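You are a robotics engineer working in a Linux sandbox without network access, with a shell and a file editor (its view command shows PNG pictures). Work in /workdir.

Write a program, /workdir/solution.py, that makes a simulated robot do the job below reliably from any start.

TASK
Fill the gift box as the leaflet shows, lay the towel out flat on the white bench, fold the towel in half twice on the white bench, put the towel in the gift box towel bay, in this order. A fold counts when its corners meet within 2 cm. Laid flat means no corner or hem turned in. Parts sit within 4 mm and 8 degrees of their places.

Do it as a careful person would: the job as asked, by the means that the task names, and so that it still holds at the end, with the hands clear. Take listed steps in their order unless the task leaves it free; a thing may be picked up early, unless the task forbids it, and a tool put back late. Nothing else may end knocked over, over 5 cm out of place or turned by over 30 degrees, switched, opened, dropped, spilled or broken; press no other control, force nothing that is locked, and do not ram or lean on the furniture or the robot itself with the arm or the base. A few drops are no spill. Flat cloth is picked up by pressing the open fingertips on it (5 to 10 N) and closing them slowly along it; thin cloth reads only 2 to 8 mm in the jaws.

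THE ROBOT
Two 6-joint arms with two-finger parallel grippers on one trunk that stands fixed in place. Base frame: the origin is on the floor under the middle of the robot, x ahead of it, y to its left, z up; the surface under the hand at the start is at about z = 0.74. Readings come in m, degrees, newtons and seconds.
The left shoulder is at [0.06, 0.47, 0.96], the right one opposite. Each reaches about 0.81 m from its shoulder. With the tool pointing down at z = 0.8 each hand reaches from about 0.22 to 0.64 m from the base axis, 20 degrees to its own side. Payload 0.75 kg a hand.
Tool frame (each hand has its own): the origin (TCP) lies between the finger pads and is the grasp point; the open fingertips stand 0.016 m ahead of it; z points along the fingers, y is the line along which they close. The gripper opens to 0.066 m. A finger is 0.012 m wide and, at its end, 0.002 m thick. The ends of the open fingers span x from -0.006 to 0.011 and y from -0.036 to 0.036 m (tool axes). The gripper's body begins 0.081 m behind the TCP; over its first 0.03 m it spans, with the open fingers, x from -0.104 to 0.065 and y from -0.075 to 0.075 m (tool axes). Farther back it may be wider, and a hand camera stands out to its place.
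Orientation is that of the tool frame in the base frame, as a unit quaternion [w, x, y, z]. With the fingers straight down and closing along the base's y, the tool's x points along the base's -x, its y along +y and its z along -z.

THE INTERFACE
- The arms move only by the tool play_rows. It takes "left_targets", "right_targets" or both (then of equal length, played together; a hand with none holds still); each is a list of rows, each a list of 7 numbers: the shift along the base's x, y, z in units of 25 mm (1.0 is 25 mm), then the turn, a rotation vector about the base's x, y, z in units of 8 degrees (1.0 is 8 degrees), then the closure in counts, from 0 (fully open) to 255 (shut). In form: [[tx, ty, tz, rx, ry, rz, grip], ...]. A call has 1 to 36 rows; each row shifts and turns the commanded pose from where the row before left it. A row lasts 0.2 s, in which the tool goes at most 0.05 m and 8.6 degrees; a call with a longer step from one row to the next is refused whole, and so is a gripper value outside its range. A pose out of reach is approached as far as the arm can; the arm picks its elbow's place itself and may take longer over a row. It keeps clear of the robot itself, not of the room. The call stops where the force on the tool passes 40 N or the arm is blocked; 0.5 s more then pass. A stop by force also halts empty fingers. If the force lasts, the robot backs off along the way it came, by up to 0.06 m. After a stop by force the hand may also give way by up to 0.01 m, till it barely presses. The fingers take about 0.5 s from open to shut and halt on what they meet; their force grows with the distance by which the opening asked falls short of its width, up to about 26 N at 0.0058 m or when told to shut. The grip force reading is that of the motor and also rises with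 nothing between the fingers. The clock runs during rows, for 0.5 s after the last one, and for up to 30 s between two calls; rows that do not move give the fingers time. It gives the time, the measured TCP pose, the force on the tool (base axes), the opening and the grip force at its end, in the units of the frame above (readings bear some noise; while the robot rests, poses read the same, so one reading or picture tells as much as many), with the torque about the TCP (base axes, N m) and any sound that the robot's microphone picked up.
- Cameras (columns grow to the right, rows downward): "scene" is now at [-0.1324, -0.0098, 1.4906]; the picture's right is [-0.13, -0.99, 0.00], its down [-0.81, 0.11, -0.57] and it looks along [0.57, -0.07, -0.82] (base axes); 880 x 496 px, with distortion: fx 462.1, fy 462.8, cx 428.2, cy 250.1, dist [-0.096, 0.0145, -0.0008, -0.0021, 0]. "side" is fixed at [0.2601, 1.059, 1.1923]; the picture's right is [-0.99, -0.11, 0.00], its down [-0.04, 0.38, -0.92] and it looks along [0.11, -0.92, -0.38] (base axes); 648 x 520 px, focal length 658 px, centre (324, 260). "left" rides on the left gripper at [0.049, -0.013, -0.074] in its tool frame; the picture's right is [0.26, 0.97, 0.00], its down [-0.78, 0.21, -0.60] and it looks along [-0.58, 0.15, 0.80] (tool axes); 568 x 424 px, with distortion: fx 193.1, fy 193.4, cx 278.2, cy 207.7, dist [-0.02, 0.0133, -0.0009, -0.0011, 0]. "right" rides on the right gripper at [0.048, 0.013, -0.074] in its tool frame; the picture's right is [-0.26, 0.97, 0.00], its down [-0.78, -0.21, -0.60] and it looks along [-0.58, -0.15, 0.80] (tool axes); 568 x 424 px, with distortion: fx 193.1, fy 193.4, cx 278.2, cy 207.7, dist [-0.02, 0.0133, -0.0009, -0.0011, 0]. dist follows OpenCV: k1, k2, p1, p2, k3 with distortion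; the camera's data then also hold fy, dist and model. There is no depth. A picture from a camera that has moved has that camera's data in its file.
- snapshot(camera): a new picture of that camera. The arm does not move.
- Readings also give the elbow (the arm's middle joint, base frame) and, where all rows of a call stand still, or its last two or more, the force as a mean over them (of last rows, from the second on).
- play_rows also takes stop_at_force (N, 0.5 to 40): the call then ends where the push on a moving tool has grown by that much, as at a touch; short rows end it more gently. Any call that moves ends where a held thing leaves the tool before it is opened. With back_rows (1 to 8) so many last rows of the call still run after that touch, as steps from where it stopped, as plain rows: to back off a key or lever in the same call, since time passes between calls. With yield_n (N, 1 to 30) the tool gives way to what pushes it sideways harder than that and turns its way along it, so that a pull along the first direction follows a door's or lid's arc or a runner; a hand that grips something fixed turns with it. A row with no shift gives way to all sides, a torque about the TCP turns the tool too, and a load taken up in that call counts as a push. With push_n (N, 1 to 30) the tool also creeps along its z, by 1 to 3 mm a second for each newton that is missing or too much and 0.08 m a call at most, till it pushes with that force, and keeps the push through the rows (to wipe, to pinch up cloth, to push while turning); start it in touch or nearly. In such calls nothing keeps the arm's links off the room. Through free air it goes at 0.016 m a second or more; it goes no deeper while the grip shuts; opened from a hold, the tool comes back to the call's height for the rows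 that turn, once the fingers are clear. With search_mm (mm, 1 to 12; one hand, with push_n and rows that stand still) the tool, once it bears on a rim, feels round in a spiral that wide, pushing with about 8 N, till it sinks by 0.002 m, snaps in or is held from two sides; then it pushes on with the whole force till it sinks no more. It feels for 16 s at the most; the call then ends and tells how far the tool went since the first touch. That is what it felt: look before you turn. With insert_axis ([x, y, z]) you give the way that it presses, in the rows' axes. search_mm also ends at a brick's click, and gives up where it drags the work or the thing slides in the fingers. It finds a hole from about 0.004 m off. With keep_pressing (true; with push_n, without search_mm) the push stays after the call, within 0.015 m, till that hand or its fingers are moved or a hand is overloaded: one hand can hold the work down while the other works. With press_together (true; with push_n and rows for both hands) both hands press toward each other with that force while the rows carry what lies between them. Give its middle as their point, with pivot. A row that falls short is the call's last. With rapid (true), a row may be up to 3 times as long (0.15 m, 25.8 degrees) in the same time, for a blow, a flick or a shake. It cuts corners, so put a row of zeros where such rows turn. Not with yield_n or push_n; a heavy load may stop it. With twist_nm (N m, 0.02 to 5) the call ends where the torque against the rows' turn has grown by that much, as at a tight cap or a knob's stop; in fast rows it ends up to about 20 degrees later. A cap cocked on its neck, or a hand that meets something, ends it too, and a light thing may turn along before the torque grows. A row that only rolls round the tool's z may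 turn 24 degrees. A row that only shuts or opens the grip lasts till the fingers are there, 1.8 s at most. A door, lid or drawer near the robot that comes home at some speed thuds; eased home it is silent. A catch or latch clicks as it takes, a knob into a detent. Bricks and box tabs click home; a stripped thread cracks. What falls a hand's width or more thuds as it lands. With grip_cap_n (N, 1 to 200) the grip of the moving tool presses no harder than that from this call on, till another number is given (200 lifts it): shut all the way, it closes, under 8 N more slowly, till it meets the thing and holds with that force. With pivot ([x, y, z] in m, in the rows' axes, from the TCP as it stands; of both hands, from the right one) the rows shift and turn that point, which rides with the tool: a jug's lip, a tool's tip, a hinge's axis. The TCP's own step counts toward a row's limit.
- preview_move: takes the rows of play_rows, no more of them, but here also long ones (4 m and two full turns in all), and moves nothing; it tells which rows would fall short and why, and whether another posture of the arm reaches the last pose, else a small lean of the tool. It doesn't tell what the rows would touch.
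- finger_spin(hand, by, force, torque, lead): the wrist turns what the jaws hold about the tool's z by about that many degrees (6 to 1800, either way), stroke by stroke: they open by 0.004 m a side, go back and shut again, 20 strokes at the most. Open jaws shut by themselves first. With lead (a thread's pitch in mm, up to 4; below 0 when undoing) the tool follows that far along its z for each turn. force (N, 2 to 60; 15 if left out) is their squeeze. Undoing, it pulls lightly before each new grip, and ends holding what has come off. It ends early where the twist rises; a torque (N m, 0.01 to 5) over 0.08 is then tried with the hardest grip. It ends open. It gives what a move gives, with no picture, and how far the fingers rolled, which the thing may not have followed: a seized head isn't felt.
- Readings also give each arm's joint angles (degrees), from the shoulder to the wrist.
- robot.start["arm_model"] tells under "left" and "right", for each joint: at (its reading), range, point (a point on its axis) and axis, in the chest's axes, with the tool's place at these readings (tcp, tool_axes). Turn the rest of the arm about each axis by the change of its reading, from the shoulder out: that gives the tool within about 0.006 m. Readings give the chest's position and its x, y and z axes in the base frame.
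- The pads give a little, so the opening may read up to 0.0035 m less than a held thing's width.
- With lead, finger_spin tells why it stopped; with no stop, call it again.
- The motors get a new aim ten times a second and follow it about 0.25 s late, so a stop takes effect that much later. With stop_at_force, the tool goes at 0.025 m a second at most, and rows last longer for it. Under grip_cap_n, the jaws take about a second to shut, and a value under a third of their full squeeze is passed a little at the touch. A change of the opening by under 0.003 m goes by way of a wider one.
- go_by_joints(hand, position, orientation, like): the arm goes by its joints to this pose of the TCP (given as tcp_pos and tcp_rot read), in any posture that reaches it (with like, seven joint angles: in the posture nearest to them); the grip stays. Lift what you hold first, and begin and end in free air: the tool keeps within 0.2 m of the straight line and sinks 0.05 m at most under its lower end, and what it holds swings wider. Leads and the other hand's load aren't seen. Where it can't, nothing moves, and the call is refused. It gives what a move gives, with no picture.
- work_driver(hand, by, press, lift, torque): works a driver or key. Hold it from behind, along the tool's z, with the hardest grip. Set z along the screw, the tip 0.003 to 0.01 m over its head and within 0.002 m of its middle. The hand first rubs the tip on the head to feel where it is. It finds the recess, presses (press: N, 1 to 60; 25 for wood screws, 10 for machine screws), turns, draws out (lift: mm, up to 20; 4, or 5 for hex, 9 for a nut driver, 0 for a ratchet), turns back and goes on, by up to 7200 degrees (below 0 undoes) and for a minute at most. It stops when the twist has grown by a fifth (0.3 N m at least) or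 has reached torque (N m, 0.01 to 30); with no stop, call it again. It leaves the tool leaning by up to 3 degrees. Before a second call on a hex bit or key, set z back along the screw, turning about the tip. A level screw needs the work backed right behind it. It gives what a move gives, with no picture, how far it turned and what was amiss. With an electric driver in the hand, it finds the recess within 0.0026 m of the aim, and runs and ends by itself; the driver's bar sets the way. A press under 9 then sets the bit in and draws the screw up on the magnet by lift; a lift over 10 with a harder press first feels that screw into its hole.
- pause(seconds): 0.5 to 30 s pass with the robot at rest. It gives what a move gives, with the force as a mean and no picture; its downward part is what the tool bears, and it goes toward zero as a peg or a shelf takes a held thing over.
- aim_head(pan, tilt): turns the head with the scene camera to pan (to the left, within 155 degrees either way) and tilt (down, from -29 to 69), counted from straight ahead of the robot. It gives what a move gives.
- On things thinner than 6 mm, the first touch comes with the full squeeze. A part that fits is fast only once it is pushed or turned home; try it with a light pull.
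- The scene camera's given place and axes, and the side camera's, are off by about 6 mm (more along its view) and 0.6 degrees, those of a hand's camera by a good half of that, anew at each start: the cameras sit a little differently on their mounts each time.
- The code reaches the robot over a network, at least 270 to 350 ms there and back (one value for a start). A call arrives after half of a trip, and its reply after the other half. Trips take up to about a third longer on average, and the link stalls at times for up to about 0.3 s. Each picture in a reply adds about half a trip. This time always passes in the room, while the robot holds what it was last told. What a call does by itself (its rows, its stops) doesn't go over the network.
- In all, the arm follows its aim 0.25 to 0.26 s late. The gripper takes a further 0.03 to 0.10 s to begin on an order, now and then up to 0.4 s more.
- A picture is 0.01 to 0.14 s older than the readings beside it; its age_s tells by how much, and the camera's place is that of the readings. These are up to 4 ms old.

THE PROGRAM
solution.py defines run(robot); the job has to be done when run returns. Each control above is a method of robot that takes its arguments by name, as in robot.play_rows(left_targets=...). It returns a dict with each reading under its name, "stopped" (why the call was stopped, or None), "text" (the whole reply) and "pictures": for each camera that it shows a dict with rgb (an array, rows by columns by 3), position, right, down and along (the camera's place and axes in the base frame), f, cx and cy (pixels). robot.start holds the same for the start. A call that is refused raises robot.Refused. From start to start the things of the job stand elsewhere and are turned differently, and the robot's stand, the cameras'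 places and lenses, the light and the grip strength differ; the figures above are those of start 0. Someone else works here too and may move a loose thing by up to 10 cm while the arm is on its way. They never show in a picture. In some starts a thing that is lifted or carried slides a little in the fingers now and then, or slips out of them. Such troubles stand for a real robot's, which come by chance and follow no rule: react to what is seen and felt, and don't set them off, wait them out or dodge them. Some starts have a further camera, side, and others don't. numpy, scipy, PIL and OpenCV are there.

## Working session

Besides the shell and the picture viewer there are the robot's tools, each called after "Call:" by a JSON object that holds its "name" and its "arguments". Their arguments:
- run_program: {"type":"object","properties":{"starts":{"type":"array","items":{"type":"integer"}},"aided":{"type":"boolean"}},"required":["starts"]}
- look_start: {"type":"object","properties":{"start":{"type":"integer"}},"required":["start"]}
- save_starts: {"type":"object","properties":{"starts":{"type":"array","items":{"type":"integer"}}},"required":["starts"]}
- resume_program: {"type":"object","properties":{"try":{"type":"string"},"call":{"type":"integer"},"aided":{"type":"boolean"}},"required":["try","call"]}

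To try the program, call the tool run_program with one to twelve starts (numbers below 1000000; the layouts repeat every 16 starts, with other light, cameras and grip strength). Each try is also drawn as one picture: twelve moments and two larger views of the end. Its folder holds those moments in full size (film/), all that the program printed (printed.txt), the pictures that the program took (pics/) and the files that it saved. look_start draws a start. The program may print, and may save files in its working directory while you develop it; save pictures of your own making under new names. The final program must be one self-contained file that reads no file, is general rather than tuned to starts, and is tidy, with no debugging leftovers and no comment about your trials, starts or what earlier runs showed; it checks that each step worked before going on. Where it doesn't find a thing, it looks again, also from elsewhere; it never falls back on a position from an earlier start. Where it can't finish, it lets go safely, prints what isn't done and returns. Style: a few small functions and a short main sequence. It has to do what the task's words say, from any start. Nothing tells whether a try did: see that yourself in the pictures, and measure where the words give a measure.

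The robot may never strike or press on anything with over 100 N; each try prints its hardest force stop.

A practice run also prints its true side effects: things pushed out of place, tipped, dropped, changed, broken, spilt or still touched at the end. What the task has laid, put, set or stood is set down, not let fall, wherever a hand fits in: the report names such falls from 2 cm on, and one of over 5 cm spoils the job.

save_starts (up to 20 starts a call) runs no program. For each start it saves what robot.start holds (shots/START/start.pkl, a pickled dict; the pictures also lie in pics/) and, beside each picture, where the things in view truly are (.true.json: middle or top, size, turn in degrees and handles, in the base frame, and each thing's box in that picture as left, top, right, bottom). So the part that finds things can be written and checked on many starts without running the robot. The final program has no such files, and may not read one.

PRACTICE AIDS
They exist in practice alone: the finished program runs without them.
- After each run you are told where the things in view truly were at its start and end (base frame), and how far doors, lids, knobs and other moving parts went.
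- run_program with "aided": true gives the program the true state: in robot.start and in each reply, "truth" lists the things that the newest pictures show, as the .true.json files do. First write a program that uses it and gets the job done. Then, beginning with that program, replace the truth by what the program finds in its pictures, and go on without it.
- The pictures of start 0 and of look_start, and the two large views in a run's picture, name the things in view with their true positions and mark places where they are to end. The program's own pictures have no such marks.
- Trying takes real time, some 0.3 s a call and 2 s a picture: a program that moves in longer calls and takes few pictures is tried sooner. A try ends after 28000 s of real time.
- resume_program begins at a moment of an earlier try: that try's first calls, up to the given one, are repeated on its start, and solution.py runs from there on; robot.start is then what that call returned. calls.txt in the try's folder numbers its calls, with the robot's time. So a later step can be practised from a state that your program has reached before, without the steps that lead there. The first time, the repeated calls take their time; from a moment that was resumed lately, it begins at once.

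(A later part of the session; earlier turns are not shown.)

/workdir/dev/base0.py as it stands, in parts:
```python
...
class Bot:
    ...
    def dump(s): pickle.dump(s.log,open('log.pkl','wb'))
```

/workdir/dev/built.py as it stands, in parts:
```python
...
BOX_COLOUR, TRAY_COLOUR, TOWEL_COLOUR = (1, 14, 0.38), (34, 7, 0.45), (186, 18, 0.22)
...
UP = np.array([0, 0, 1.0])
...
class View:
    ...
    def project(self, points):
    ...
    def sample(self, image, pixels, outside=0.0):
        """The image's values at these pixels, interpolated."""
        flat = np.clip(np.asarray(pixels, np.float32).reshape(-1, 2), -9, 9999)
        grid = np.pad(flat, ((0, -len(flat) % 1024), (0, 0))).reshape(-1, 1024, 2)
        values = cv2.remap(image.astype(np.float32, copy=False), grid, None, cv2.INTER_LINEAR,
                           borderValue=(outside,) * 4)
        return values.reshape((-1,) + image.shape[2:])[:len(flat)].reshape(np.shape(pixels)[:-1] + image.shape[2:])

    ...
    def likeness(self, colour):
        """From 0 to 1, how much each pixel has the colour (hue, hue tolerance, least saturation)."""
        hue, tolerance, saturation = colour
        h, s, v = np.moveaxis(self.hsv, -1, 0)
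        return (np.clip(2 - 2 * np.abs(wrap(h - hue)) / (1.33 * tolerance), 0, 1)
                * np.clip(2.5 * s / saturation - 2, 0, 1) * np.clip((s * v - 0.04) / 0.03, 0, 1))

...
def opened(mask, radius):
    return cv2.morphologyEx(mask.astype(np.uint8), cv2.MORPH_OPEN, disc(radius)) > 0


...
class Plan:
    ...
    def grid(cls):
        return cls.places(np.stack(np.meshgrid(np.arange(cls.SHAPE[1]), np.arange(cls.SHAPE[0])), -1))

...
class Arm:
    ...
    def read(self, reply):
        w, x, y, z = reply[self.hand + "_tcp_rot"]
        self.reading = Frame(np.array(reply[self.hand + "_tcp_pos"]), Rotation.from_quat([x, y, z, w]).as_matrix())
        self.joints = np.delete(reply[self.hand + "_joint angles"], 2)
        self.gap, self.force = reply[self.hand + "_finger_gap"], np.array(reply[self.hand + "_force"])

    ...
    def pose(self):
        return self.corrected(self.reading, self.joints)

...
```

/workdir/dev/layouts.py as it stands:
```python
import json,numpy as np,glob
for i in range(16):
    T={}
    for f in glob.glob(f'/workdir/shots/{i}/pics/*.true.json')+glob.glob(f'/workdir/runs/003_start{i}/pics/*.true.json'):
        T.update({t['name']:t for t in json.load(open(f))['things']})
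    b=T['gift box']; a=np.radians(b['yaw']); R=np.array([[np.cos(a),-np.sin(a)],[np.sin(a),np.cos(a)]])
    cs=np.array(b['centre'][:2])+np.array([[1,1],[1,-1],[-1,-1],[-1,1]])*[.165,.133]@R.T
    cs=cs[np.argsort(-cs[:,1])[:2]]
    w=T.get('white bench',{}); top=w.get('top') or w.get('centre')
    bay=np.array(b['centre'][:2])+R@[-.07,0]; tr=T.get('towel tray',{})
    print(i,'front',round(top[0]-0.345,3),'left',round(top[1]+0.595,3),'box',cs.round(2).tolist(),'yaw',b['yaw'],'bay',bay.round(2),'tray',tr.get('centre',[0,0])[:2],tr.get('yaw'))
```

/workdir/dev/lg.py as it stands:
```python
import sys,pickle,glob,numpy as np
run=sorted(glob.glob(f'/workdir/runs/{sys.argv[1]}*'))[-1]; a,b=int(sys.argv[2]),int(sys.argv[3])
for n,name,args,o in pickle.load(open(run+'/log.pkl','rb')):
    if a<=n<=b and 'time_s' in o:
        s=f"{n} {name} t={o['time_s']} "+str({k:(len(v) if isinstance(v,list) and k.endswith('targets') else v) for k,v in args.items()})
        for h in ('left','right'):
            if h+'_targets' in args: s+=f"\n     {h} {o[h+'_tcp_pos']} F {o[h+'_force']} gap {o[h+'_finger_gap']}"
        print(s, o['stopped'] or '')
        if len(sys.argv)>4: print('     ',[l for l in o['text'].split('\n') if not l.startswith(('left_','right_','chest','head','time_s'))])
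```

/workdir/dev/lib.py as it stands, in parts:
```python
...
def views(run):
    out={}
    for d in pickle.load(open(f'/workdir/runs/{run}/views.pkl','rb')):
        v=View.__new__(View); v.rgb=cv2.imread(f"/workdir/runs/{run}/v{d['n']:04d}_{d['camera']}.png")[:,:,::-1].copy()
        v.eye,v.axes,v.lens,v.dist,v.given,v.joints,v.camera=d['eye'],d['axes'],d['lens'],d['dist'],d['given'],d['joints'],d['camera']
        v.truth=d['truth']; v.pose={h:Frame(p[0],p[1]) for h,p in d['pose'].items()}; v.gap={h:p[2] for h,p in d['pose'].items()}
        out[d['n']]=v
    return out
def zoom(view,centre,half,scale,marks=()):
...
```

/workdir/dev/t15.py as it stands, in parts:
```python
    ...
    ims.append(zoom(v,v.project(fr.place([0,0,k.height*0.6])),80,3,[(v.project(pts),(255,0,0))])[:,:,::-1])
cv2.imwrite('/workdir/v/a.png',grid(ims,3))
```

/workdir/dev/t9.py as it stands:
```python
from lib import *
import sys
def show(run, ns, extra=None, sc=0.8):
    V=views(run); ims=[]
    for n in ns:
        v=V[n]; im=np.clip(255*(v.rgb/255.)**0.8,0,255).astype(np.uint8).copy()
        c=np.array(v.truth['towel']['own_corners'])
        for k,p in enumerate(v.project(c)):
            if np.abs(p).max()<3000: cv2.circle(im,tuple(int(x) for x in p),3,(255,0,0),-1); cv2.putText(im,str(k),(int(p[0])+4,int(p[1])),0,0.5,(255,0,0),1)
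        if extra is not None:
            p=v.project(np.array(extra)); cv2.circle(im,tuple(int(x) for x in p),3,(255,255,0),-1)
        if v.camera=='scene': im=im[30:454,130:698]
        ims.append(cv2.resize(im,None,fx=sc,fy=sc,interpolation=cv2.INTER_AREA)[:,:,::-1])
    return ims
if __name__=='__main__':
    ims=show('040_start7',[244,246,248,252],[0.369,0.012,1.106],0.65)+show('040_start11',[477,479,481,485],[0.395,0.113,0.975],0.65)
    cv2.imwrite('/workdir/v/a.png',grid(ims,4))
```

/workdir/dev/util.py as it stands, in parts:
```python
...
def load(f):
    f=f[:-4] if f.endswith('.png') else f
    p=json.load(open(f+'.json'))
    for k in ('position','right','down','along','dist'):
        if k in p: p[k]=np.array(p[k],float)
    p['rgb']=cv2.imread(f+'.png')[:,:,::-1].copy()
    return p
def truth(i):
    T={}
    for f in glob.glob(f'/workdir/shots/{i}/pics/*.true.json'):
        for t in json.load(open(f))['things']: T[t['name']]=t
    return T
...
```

```bash
cd /workdir/dev; cat > t17.py <<'E'
from lib import *
import re
A=[]
for s in (1,2,7,9,11):
    run=f'040_start{s}'; V=views(run); L=open(f'/workdir/runs/{run}/printed.txt').read().splitlines(); cur=None
    for i,l in enumerate(L):
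        m=re.match(r'   \[(\d+) (\w+)\]',l)
        if m: last=int(m[1])
        if l.startswith('  rough'): cur=dict(run=run,ns=[last])
        elif m and cur: cur['ns'].append(last)
        elif l.startswith('  took') and cur:
            cur['took']=[float(x) for x in l.split()[1:]]
            if len(cur['ns'])==5:
                cur['V']=[V[n] for n in cur['ns']]; hand=cur['V'][1].camera; cur['hand']=hand
                cur['grip']=cur['V'][0].pose['left' if hand=='right' else 'right'].origin; cur['c']=np.array(cur['V'][-1].truth['towel']['own_corners'])
                if not (A and A[-1]['run']==run and A[-1]['took'][0]==0 and np.abs(A[-1]['c']-cur['c']).max()<0.012): A.append(cur)
            cur=None
pickle.dump(A,open('tips.pkl','wb'))
for a in A:
    c=a['c']; d=np.linalg.norm(c-a['grip'],axis=1); o=np.argsort(c[:,2])
    print(a['run'][9:],a['ns'][0],a['hand'][0],'hold %.0f'%(d.min()*1000),'drop %.0f est %.0f'%((a['grip'][2]-c[o[0],2])*1000,a['took'][1]*1000),'2nd +%.0f'%((c[o[1],2]-c[o[0],2])*1000),'side %.0f'%(1000*np.linalg.norm((c[o[0]]-a['grip'])[:2])),'gap',a['took'][0],a['took'][2])
E
python3 t17.py
```

```text
1 214 r hold 47 drop 304 est 292 2nd +98 side 46 gap 0.0024 0.0081
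1 228 l hold 17 drop 444 est 435 2nd +106 side 62 gap 0.0 0.0024
1 254 r hold 36 drop 454 est 442 2nd +68 side 18 gap 0.0031 0.0031
1 268 l hold 34 drop 399 est 394 2nd +76 side 84 gap 0.0022 0.0031
1 282 r hold 11 drop 465 est 452 2nd +82 side 24 gap 0.0024 0.0022
1 310 r hold 37 drop 439 est 427 2nd +64 side 87 gap 0.0024 0.0042
1 324 l hold 21 drop 429 est 423 2nd +86 side 104 gap 0.0044 0.0024
1 338 r hold 26 drop 454 est 422 2nd +87 side 56 gap 0.0024 0.0042
1 352 l hold 60 drop 390 est 387 2nd +58 side 100 gap 0.0022 0.0024
1 366 r hold 12 drop 467 est 463 2nd +102 side 48 gap 0.0024 0.0022
1 474 l hold 20 drop 199 est 242 2nd +196 side 65 gap 0.0088 0.009
1 488 r hold 80 drop 344 est 334 2nd +109 side 30 gap 0.0024 0.0057
1 502 l hold 25 drop 442 est 438 2nd +82 side 12 gap 0.0024 0.0024
1 516 r hold 17 drop 466 est 463 2nd +91 side 75 gap 0.0022 0.0024
1 544 r hold 35 drop 446 est 441 2nd +84 side 86 gap 0.0029 0.0044
1 558 l hold 17 drop 441 est 436 2nd +77 side 76 gap 0.0 0.0029
1 608 r hold 30 drop 479 est 466 2nd +96 side 63 gap 0.0024 0.0024
1 646 r hold 73 drop 432 est 416 2nd +48 side 23 gap 0.0026 0.0037
1 660 l hold 21 drop 424 est 419 2nd +108 side 97 gap 0.002 0.0026
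1 674 r hold 15 drop 455 est 454 2nd +81 side 61 gap 0.002 0.002
2 260 r hold 53 drop 409 est 402 2nd +59 side 37 gap 0.0025 0.0082
2 274 l hold 19 drop 436 est 429 2nd +109 side 59 gap 0.0041 0.0025
2 288 r hold 34 drop 463 est 450 2nd +85 side 104 gap 0.003 0.004
7 244 r hold 66 drop 265 est 268 2nd +12 side 28 gap 0.0 0.0066
7 332 r hold 30 drop 217 est 226 2nd +163 side 76 gap 0.0 0.0158
7 344 r hold 29 drop 248 est 232 2nd +195 side 78 gap 0.0 0.0158
7 356 r hold 30 drop 254 est 247 2nd +199 side 64 gap 0.0043 0.0158
7 370 l hold 42 drop 453 est 442 2nd +97 side 51 gap 0.0023 0.0043
7 422 r hold 116 drop 337 est 330 2nd +16 side 28 gap 0.0 0.0053
7 510 r hold 52 drop 298 est 294 2nd +81 side 101 gap 0.0 0.0112
7 598 r hold 145 drop 242 est 220 2nd +32 side 80 gap 0.001 0.0076
7 610 r hold 145 drop 245 est 226 2nd +32 side 75 gap 0.0023 0.0076
7 624 l hold 40 drop 416 est 408 2nd +67 side 84 gap 0.0023 0.0023
7 638 r hold 29 drop 445 est 432 2nd +91 side 88 gap 0.0 0.0023
7 710 r hold 50 drop 355 est 351 2nd +92 side 52 gap 0.0023 0.0086
7 724 l hold 18 drop 465 est 459 2nd +95 side 31 gap 0.0026 0.0023
9 273 r hold 85 drop 256 est 234 2nd +36 side 87 gap 0.0 0.0122
9 299 l hold 22 drop 431 est 427 2nd +78 side 68 gap 0.0026 0.0018
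9 313 r hold 8 drop 469 est 466 2nd +89 side 58 gap 0.0023 0.0026
9 409 r hold 100 drop 361 est 358 2nd +72 side 36 gap 0.0 0.0044
9 435 l hold 11 drop 484 est 466 2nd +89 side 49 gap 0.0 0.0026
9 485 l hold 34 drop 417 est 404 2nd +69 side 96 gap 0.0026 0.0044
9 499 r hold 39 drop 419 est 416 2nd +40 side 75 gap 0.0031 0.0026
9 513 l hold 22 drop 432 est 423 2nd +108 side 77 gap 0.0021 0.0031
9 527 r hold 15 drop 460 est 459 2nd +93 side 52 gap 0.0023 0.0021
11 279 l hold 113 drop 286 est 276 2nd +51 side 58 gap 0.0037 0.0081
11 293 r hold 23 drop 435 est 424 2nd +62 side 63 gap 0.0029 0.0037
11 307 l hold 25 drop 438 est 284 2nd +59 side 72 gap 0.0048 0.0029
11 321 r hold 157 drop 298 est 280 2nd +79 side 53 gap 0.0015 0.0048
11 335 l hold 28 drop 444 est 429 2nd +93 side 24 gap 0.0029 0.0015
11 349 r hold 28 drop 437 est 432 2nd +93 side 57 gap 0.0018 0.0029
11 375 r hold 34 drop 321 est 303 2nd +106 side 15 gap 0.0029 0.0125
11 389 l hold 29 drop 453 est 433 2nd +96 side 14 gap 0.0 0.0026
11 463 r hold 67 drop 344 est 339 2nd +113 side 105 gap 0.0022 0.0073
11 477 l hold 12 drop 458 est 444 2nd +81 side 66 gap 0.0 0.0024
```

```bash
cd /workdir/dev; cat > t18.py <<'E'
from lib import *
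A=pickle.load(open('tips.pkl','rb'))
def gaps_(view,points):
    if not hasattr(view,'dt'):
        teal=view.likeness(TOWEL_COLOUR)>0.4; teal=opened(teal,1)
        view.dt=cv2.distanceTransform((~teal).astype(np.uint8),cv2.DIST_L2,5); view.occ=(view.robot_mask&~teal).astype(np.float32)
        view.dt2=cv2.distanceTransform((~(teal|view.robot_mask)).astype(np.uint8),cv2.DIST_L2,5)
    px,sc=view.project(points),np.linalg.norm(points-view.eye,axis=1)/view.lens[0,0]
    shown=(view.sample(view.occ,px,1.0)<0.5)&((points-view.eye)@view.axes[:,2]>0.02)
    return view.sample(view.dt,px)*sc*shown,shown
def est(V,grip,tols,w=3):
    low,high=grip-[0.15,0.15,0.58],grip+[0.15,0.15,-0.08]
    for step in (0.006,0.0015):
        P=np.stack(np.meshgrid(*(np.arange(a,b,step) for a,b in zip(low,high))),-1).reshape(-1,3)
        g,sh=zip(*(gaps_(v,P) for v in V)); g=np.maximum(np.array(g)-np.array(tols)[:,None],0)
        cost=P[:,2]+w*np.linalg.norm(g,axis=0); cost[(np.sum(sh,0)<max(len(V)-1,2))|(g.max(0)>0.01)]=np.inf
        if np.isinf(cost.min()): return np.zeros(3)
        tip=P[cost<cost.min()+step].mean(0) if step<0.002 else P[np.argmin(cost)]
        low,high=tip-0.018,tip+0.018
    return tip
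if __name__=='__main__':
  R={}
  for name,tols in (('old',[0]*5),('s12',[0.012,0,0,0,0]),('s12h2',[0.012,0.002,0.002,0,0])):
    R[name]=[est(a['V'],a['grip'],tols) for a in A]
  for i,a in enumerate(A):
    c=a['c'][np.argmin(a['c'][:,2])]
    print(a['run'][9:],a['ns'][0],a['hand'][0],*[((R[k][i]-c)*1000).round().astype(int) for k in R],a['took'][0])
E
time python3 t18.py | awk '{printf "%s%s", $0, (NR%2?" || ":"\n")}' | tr -s ' '
```

```text
1 214 r [-3 3 13] [-3 4 5] [-4 3 3] 0.0024 || 1 228 l [9 1 9] [-4 8 7] [1 6 6] 0.0
1 254 r [ -4 -11 11] [-13 -9 4] [-13 -11 4] 0.0031 || 1 268 l [11 2 5] [9 4 5] [7 5 4] 0.0022
1 282 r [-12 -11 13] [-9 -2 3] [-13 -9 2] 0.0024 || 1 310 r [14 7 12] [2 9 6] [3 8 6] 0.0024
1 324 l [8 0 6] [8 0 6] [4 2 5] 0.0044 || 1 338 r [30 31 31] [ 7 8 12] [ 5 5 11] 0.0024
1 352 l [ 9 -4 4] [-3 0 2] [-2 -1 1] 0.0022 || 1 366 r [0 6 4] [-6 2 2] [-7 0 1] 0.0024
1 474 l [-55 78 -44] [-63 82 -44] [-65 85 -47] 0.0088 || 1 488 r [-3 4 10] [-3 5 4] [-6 2 2] 0.0024
1 502 l [ 9 -5 4] [ 9 -5 4] [ 6 -2 3] 0.0024 || 1 516 r [-6 3 2] [-6 3 2] [-9 0 1] 0.0022
1 544 r [-6 1 6] [-6 1 6] [-9 -1 4] 0.0029 || 1 558 l [8 0 4] [-3 7 3] [-1 7 1] 0.0
1 608 r [ 8 22 13] [-6 8 4] [-6 6 4] 0.0024 || 1 646 r [10 8 16] [-2 5 5] [-2 6 5] 0.0026
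1 660 l [10 -1 5] [10 -1 5] [9 0 3] 0.002 || 1 674 r [-27 -10 1] [-27 -10 1] [-33 -15 0] 0.002
2 260 r [ 0 10 6] [-9 1 2] [-10 -1 1] 0.0025 || 2 274 l [5 4 7] [5 3 6] [2 6 5] 0.0041
2 288 r [12 17 13] [-4 5 3] [-4 5 3] 0.003 || 7 244 r [-34 -1 -3] [-46 -11 -5] [-46 -11 -6] 0.0
7 332 r [-14 -27 -10] [-14 -27 -10] [-16 -30 -11] 0.0 || 7 344 r [-1 19 16] [-11 19 12] [-12 15 12] 0.0
7 356 r [-20 -5 7] [-20 -5 7] [-19 -6 7] 0.0043 || 7 370 l [ 15 -14 10] [ 7 -6 6] [ 7 -5 6] 0.0023
7 422 r [ 8 -1 7] [ 4 -2 4] [ 1 -5 3] 0.0 || 7 510 r [ 2 -1 5] [ 2 -1 5] [-2 -4 3] 0.0
7 598 r [40 26 22] [21 -3 15] [21 -4 15] 0.001 || 7 610 r [38 32 19] [28 23 15] [ 5 -3 5] 0.0023
7 624 l [ 8 -15 9] [-2 -6 4] [-1 -5 4] 0.0023 || 7 638 r [-4 -3 13] [-3 -1 13] [-6 -3 13] 0.0
7 710 r [5 2 5] [-2 -5 3] [-4 -8 2] 0.0023 || 7 724 l [ 4 -2 7] [ 2 -1 6] [0 2 5] 0.0026
9 273 r [ 13 -14 22] [ 4 -12 13] [ 5 -13 12] 0.0 || 9 299 l [-11 0 4] [-11 1 4] [-15 3 3] 0.0026
9 313 r [ 5 11 3] [ 5 11 3] [1 7 1] 0.0023 || 9 409 r [ 0 12 3] [-7 4 0] [-8 2 -1] 0.0
9 435 l [16 15 18] [ 8 6 12] [ 6 8 10] 0.0 || 9 485 l [-28 16 13] [-28 16 13] [-31 19 12] 0.0026
9 499 r [5 5 2] [-1 5 1] [-3 2 0] 0.0031 || 9 513 l [5 3 9] [-5 8 6] [-6 9 4] 0.0021
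9 527 r [-1 6 1] [-5 2 0] [-7 0 -2] 0.0023 || 11 279 l [ 9 7 10] [7 1 4] [6 3 3] 0.0037
11 293 r [-2 -9 11] [-2 -9 11] [ -4 -11 9] 0.0029 || 11 307 l [ 6 -8 154] [ 4 -6 137] [ 7 -8 137] 0.0048
11 321 r [17 12 18] [10 7 9] [10 7 9] 0.0015 || 11 335 l [10 6 15] [ 6 -2 6] [ 6 -1 5] 0.0029
11 349 r [5 6 5] [5 6 5] [1 3 4] 0.0018 || 11 375 r [ 3 4 18] [2 4 3] [3 4 3] 0.0029
11 389 l [27 8 20] [19 2 12] [19 4 11] 0.0 || 11 463 r [-3 -3 5] [-8 -5 5] [-6 -4 2] 0.0022
11 477 l [24 10 14] [16 3 9] [15 5 7] 0.0 || 
real	0m21.969s
user	0m38.051s
sys	0m5.064s
```

```bash
cd /workdir/dev; cat > t19.py <<'E'
from t18 import *
ims=[]
for a in A:
    if a['took'][0]>0.0016: continue
    v=a['V'][-1]; t=est(a['V'],a['grip'],[0.012,0.002,0.002,0,0]); o=est(a['V'],a['grip'],[0]*5); c=a['c'][np.argmin(a['c'][:,2])]
    im=np.clip(255*(v.rgb/255.)**0.6,0,255).astype(np.uint8).copy()
    for p,col in ((c,(255,0,0)),(t,(255,255,0)),(o+0.013*UP,(255,255,255))): cv2.circle(im,tuple(int(x) for x in v.project(p)),2,col,-1)
    im=im[70:330,150:410,::-1].copy(); cv2.putText(im,f"{a['run'][9:]}:{a['ns'][0]}",(3,14),0,0.5,(0,255,255),1); ims.append(im)
cv2.imwrite('/workdir/v/a.png',grid(ims,6))
E
python3 t19.py
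```

```text
(no output)
```

View /workdir/v/a.png

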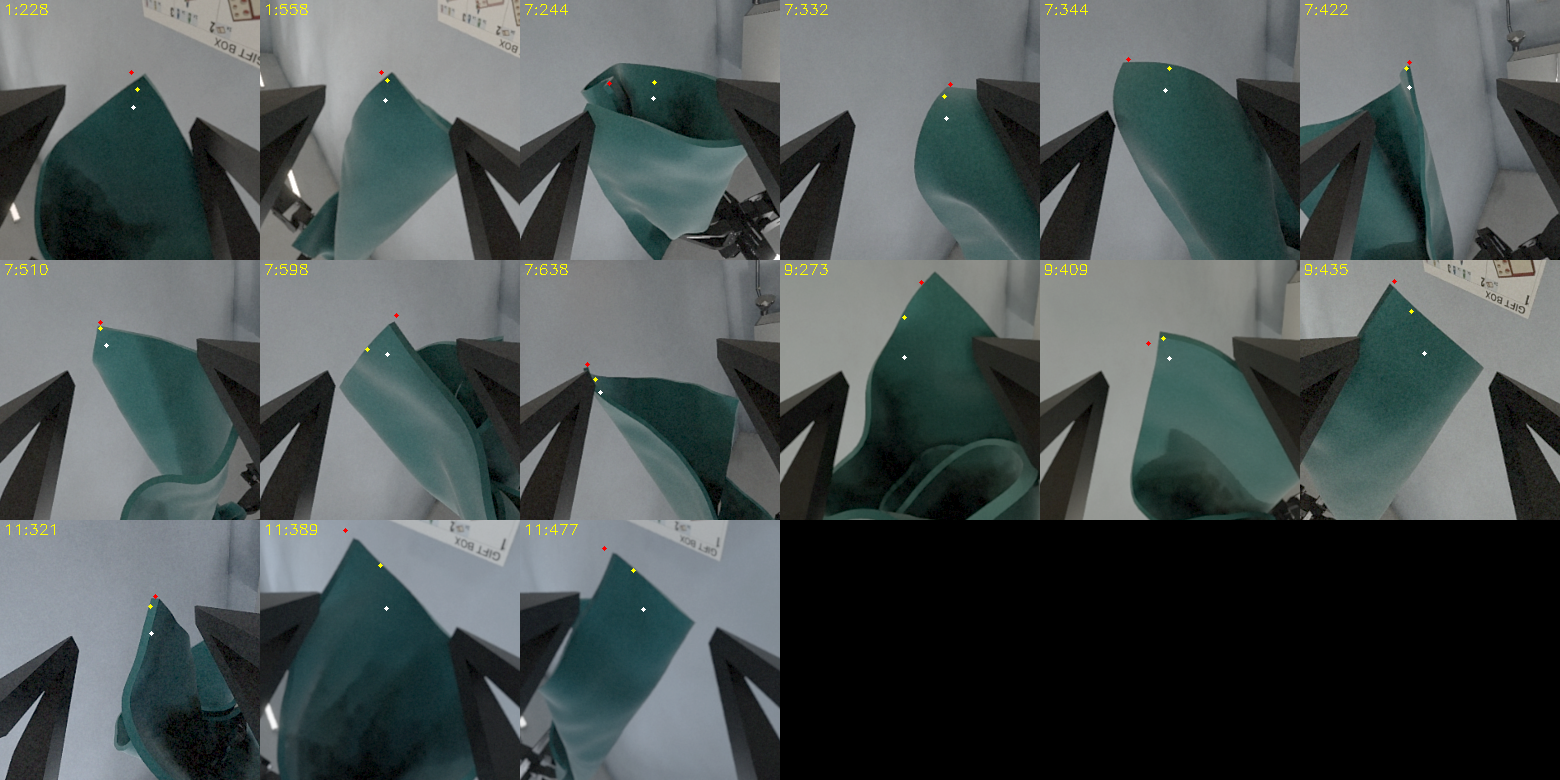

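```bash
cd /workdir; grep -A12 "STEP stow\|checkpoint done3" runs/039_start0/printed.txt | cut -c1-170 | head -30; grep -A22 "STEP stow" runs/040_start2/printed.txt | grep -E "\[[0-9]+ |touch" ; cd dev; python3 - <<'E'
from t9 import *
V=views('040_start2'); ns=[n for n in sorted(V) if n>=373][:6]; print(ns)
ims=[]
for n in ns:
    v=V[n]; c=np.array(v.truth['towel']['own_corners']); v.rgb=np.clip(255*(v.rgb/255.)**0.6,0,255).astype(np.uint8)
    half,sc=(70,3) if v.camera=='scene' else (210,1)
    ims.append(zoom(v,v.project(c.mean(0)) if v.camera=='scene' else (284,212),half,sc,[(v.project(c),(255,0,0))])[:,:,::-1])
cv2.imwrite('/workdir/v/a.png',grid(ims,3))
E
```

```text
== checkpoint done3 call 263 t=546.2 real=163
  corners [[0.438, 0.197], [0.449, -0.025], [0.318, -0.037], [0.298, 0.174]] [1.0, 0.98, 1.0, 0.99] 0 [ 6.  7. -4. 17.]
  truth ([[0.43, -0.021, 0.757], [0.439, 0.004, 0.767], [0.444, -0.023, 0.743], [0.442, -0.018, 0.756]], 0.27)
   [265 right]
  corner right [1. 2. 0.] 0.97 corner 2 off [6. 0. 5.] (z [0.757 0.767 0.743 0.756])
  touch [(np.float64(4.8), np.float64(11.9))]
  scoop [('right', 0.007)]
   [274 right]
  corner right [ 0. 11.  0.] 0.95 corner 2 off [7. 1. 5.] (z [0.759 0.766 0.743 0.755])
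  touch [(np.float64(5.0), np.float64(9.6))]
  scoop [('right', 0.0069)]
   [283 right]
  corner right [ 1. 16.  0.] 0.94 corner 2 off [7. 2. 5.] (z [0.759 0.764 0.743 0.753])
   [375 right]
  touch [(np.float64(1.2), np.float64(14.8))]
   [382 scene]
   [384 right]
   [387 right]
   [389 scene]
   [391 left]
   [398 scene]
   [399 scene]
[373, 375, 382, 384, 387, 389]
```

View /workdir/v/a.png

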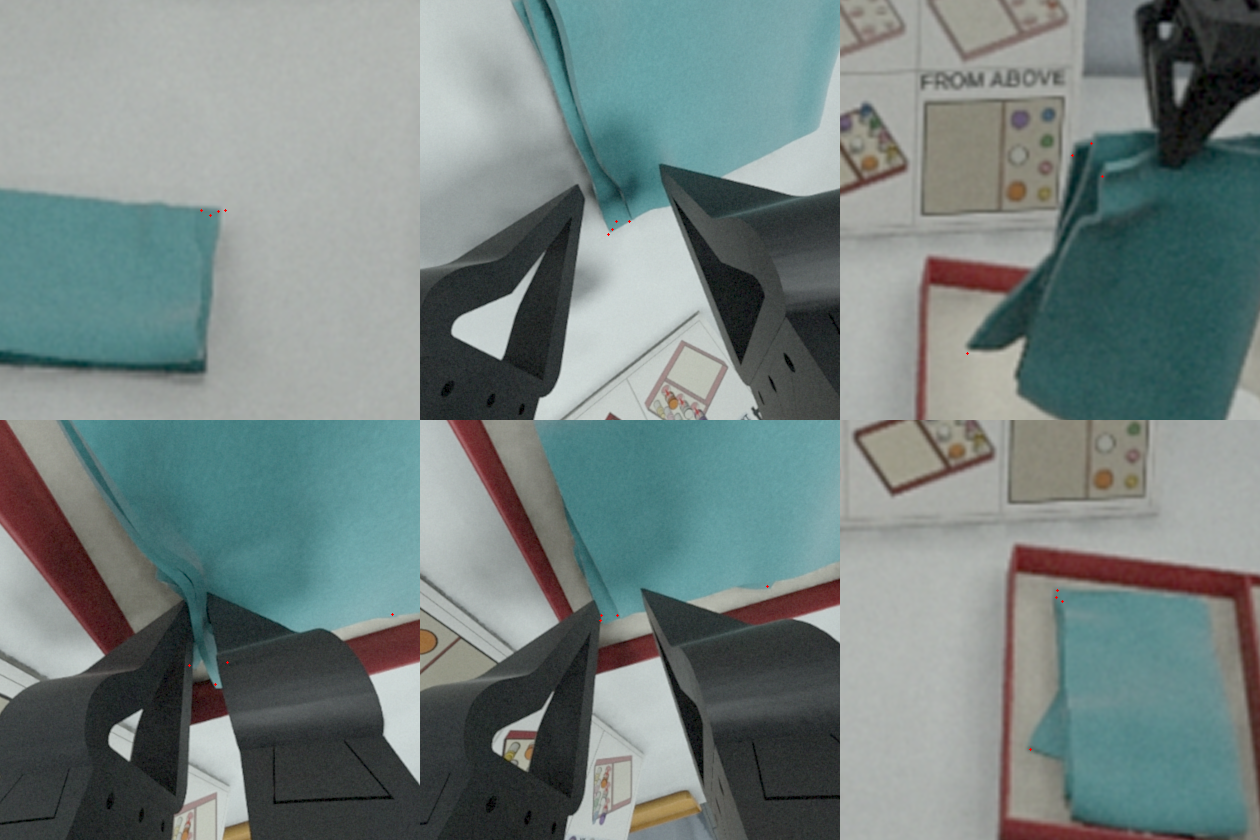

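```bash
cd /workdir/dev; python3 - <<'E'
from t9 import *
V=views('040_start11'); ns=[n for n in sorted(V) if 210<=n<=272 and V[n].camera=='scene']; print(ns)
for n in ns: print(n,[(k,t['centre'],t['yaw']) for k,t in V[n].truth.items() if 'tray' in k])
ck=pickle.load(open('/workdir/runs/040_start11/ck_room.pkl','rb')); print(ck['bench']['front'],ck['bench']['tray'])
ims=[np.clip(255*(V[n].rgb/255.)**0.8,0,255).astype(np.uint8)[60:430,20:760,::-1] for n in (210,251)]
V=views('040_start7'); print([n for n in sorted(V) if 380<=n<=400 or 485<n<500])
ims+=[np.clip(255*(V[n].rgb/255.)**0.8,0,255).astype(np.uint8)[60:430,20:760,::-1] for n in (393,498)]
cv2.imwrite('/workdir/v/a.png',grid(ims,2))
E
python3 lg.py 040_start7 492 496 | cut -c1-250; python3 layouts.py | cut -c1-200
```

```text
[210, 211, 212, 223, 232, 241, 250, 251, 252, 261, 270, 271]
210 [('towel tray', [0.411, 0.288, 0.751], -85.0)]
211 [('towel tray', [0.411, 0.288, 0.751], -85.0)]
212 [('towel tray', [0.411, 0.288, 0.751], -85.0)]
223 [('towel tray', [0.411, 0.288, 0.751], -85.0)]
232 [('towel tray', [0.751, 0.354, 0.751], -90.0)]
241 [('towel tray', [0.752, 0.355, 0.751], -90.0)]
250 [('towel tray', [0.75, 0.356, 0.751], -90.0)]
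251 [('towel tray', [0.75, 0.356, 0.751], -90.0)]
252 [('towel tray', [0.75, 0.356, 0.751], -90.0)]
261 [('towel tray', [0.751, 0.355, 0.751], -90.0)]
270 [('towel tray', [0.75, 0.353, 0.751], -90.0)]
271 [('towel tray', [0.75, 0.353, 0.751], -90.0)]
0.2125 ('F', (array([0.771, 0.371, 0.74 ]), array([[ 1., -0.,  0.],
       [ 0.,  1.,  0.],
       [ 0.,  0.,  1.]])))
[384, 386, 388, 393, 395, 397, 399, 486, 488, 490, 498]
492 play_rows t=928.1 {'right_targets': 5}
     right [0.3595, 0.0219, 1.0528] F [-5.3, -6.3, 0.6] gap 0.0 
493 play_rows t=929.6 {'right_targets': 5}
     right [0.3511, -0.0025, 1.0531] F [5.7, 10.4, -3.2] gap 0.0393 
494 play_rows t=934.8 {'left_targets': 22}
     left [0.3995, 0.0537, 0.8993] F [1.9, -2.1, -3.3] gap 0.005 stopped in row 21 (left hand): the force on the tool passed its limit at 40 N (the readings are from after the stop) (hand on the other arm); the commanded pose is now the measured one
495 play_rows t=936.7 {'left_targets': 2}
     left [0.3992, 0.0542, 0.8998] F [-1.6, 4.3, -0.8] gap 0.066 
496 play_rows t=938.4 {'left_targets': 4}
     left [0.4032, 0.0518, 1.0191] F [-11.1, 13.6, -5.6] gap 0.066 
0 front 0.245 left 0.515 box [[0.6, -0.22], [0.27, -0.26]] yaw -173.0 bay [ 0.52 -0.36] tray [0.476, 0.334] -75.0
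1 front 0.245 left 0.515 box [[0.57, -0.21], [0.31, -0.21]] yaw -90.0 bay [ 0.44 -0.3 ] tray [0.537, 0.355] -102.0
2 front 0.195 left 0.565 box [[0.33, -0.21], [0.59, -0.25]] yaw -99.0 bay [ 0.45 -0.32] tray [0, 0] None
3 front 0.245 left 0.615 box [[0.68, -0.21], [0.35, -0.25]] yaw -174.0 bay [ 0.6  -0.35] tray [0.439, 0.439] -112.0
4 front 0.295 left 0.565 box [[0.44, -0.08], [0.75, -0.19]] yaw -20.0 bay [ 0.49 -0.24] tray [0.495, 0.35] -102.0
5 front 0.245 left 0.615 box [[0.6, -0.12], [0.29, -0.23]] yaw 21.0 bay [ 0.43 -0.33] tray [0.507, 0.41] -83.0
6 front 0.245 left 0.715 box [[0.59, -0.12], [0.33, -0.2]] yaw 106.0 bay [ 0.52 -0.39] tray [0.479, 0.483] -96.0
7 front 0.245 left 0.665 box [[0.55, -0.09], [0.28, -0.1]] yaw -89.0 bay [ 0.42 -0.19] tray [0.453, 0.45] -75.0
8 front 0.245 left 0.565 box [[0.36, -0.23], [0.67, -0.33]] yaw -18.0 bay [ 0.4  -0.38] tray [0, 0] None
9 front 0.245 left 0.665 box [[0.43, -0.06], [0.66, -0.19]] yaw -119.0 bay [ 0.5  -0.21] tray [0.423, 0.477] -71.0
10 front 0.195 left 0.465 box [[0.3, -0.26], [0.62, -0.29]] yaw 175.0 bay [ 0.52 -0.41] tray [0.421, 0.268] -78.0
11 front 0.195 left 0.465 box [[0.31, -0.38], [0.64, -0.4]] yaw 176.0 bay [ 0.54 -0.52] tray [0.411, 0.288] -85.0
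12 front 0.245 left 0.515 box [[0.49, -0.23], [0.27, -0.37]] yaw 123.0 bay [ 0.51 -0.49] tray [0.528, 0.32] -107.0
13 front 0.245 left 0.565 box [[0.6, -0.21], [0.29, -0.31]] yaw -161.0 bay [ 0.56 -0.36] tray [0.482, 0.356] -86.0
14 front 0.295 left 0.665 box [[0.42, -0.11], [0.73, -0.21]] yaw -18.0 bay [ 0.46 -0.26] tray [0.502, 0.478] -96.0
15 front 0.295 left 0.665 box [[0.68, -0.1], [0.36, -0.13]] yaw -174.0 bay [ 0.6  -0.24] tray [0, 0] None
```

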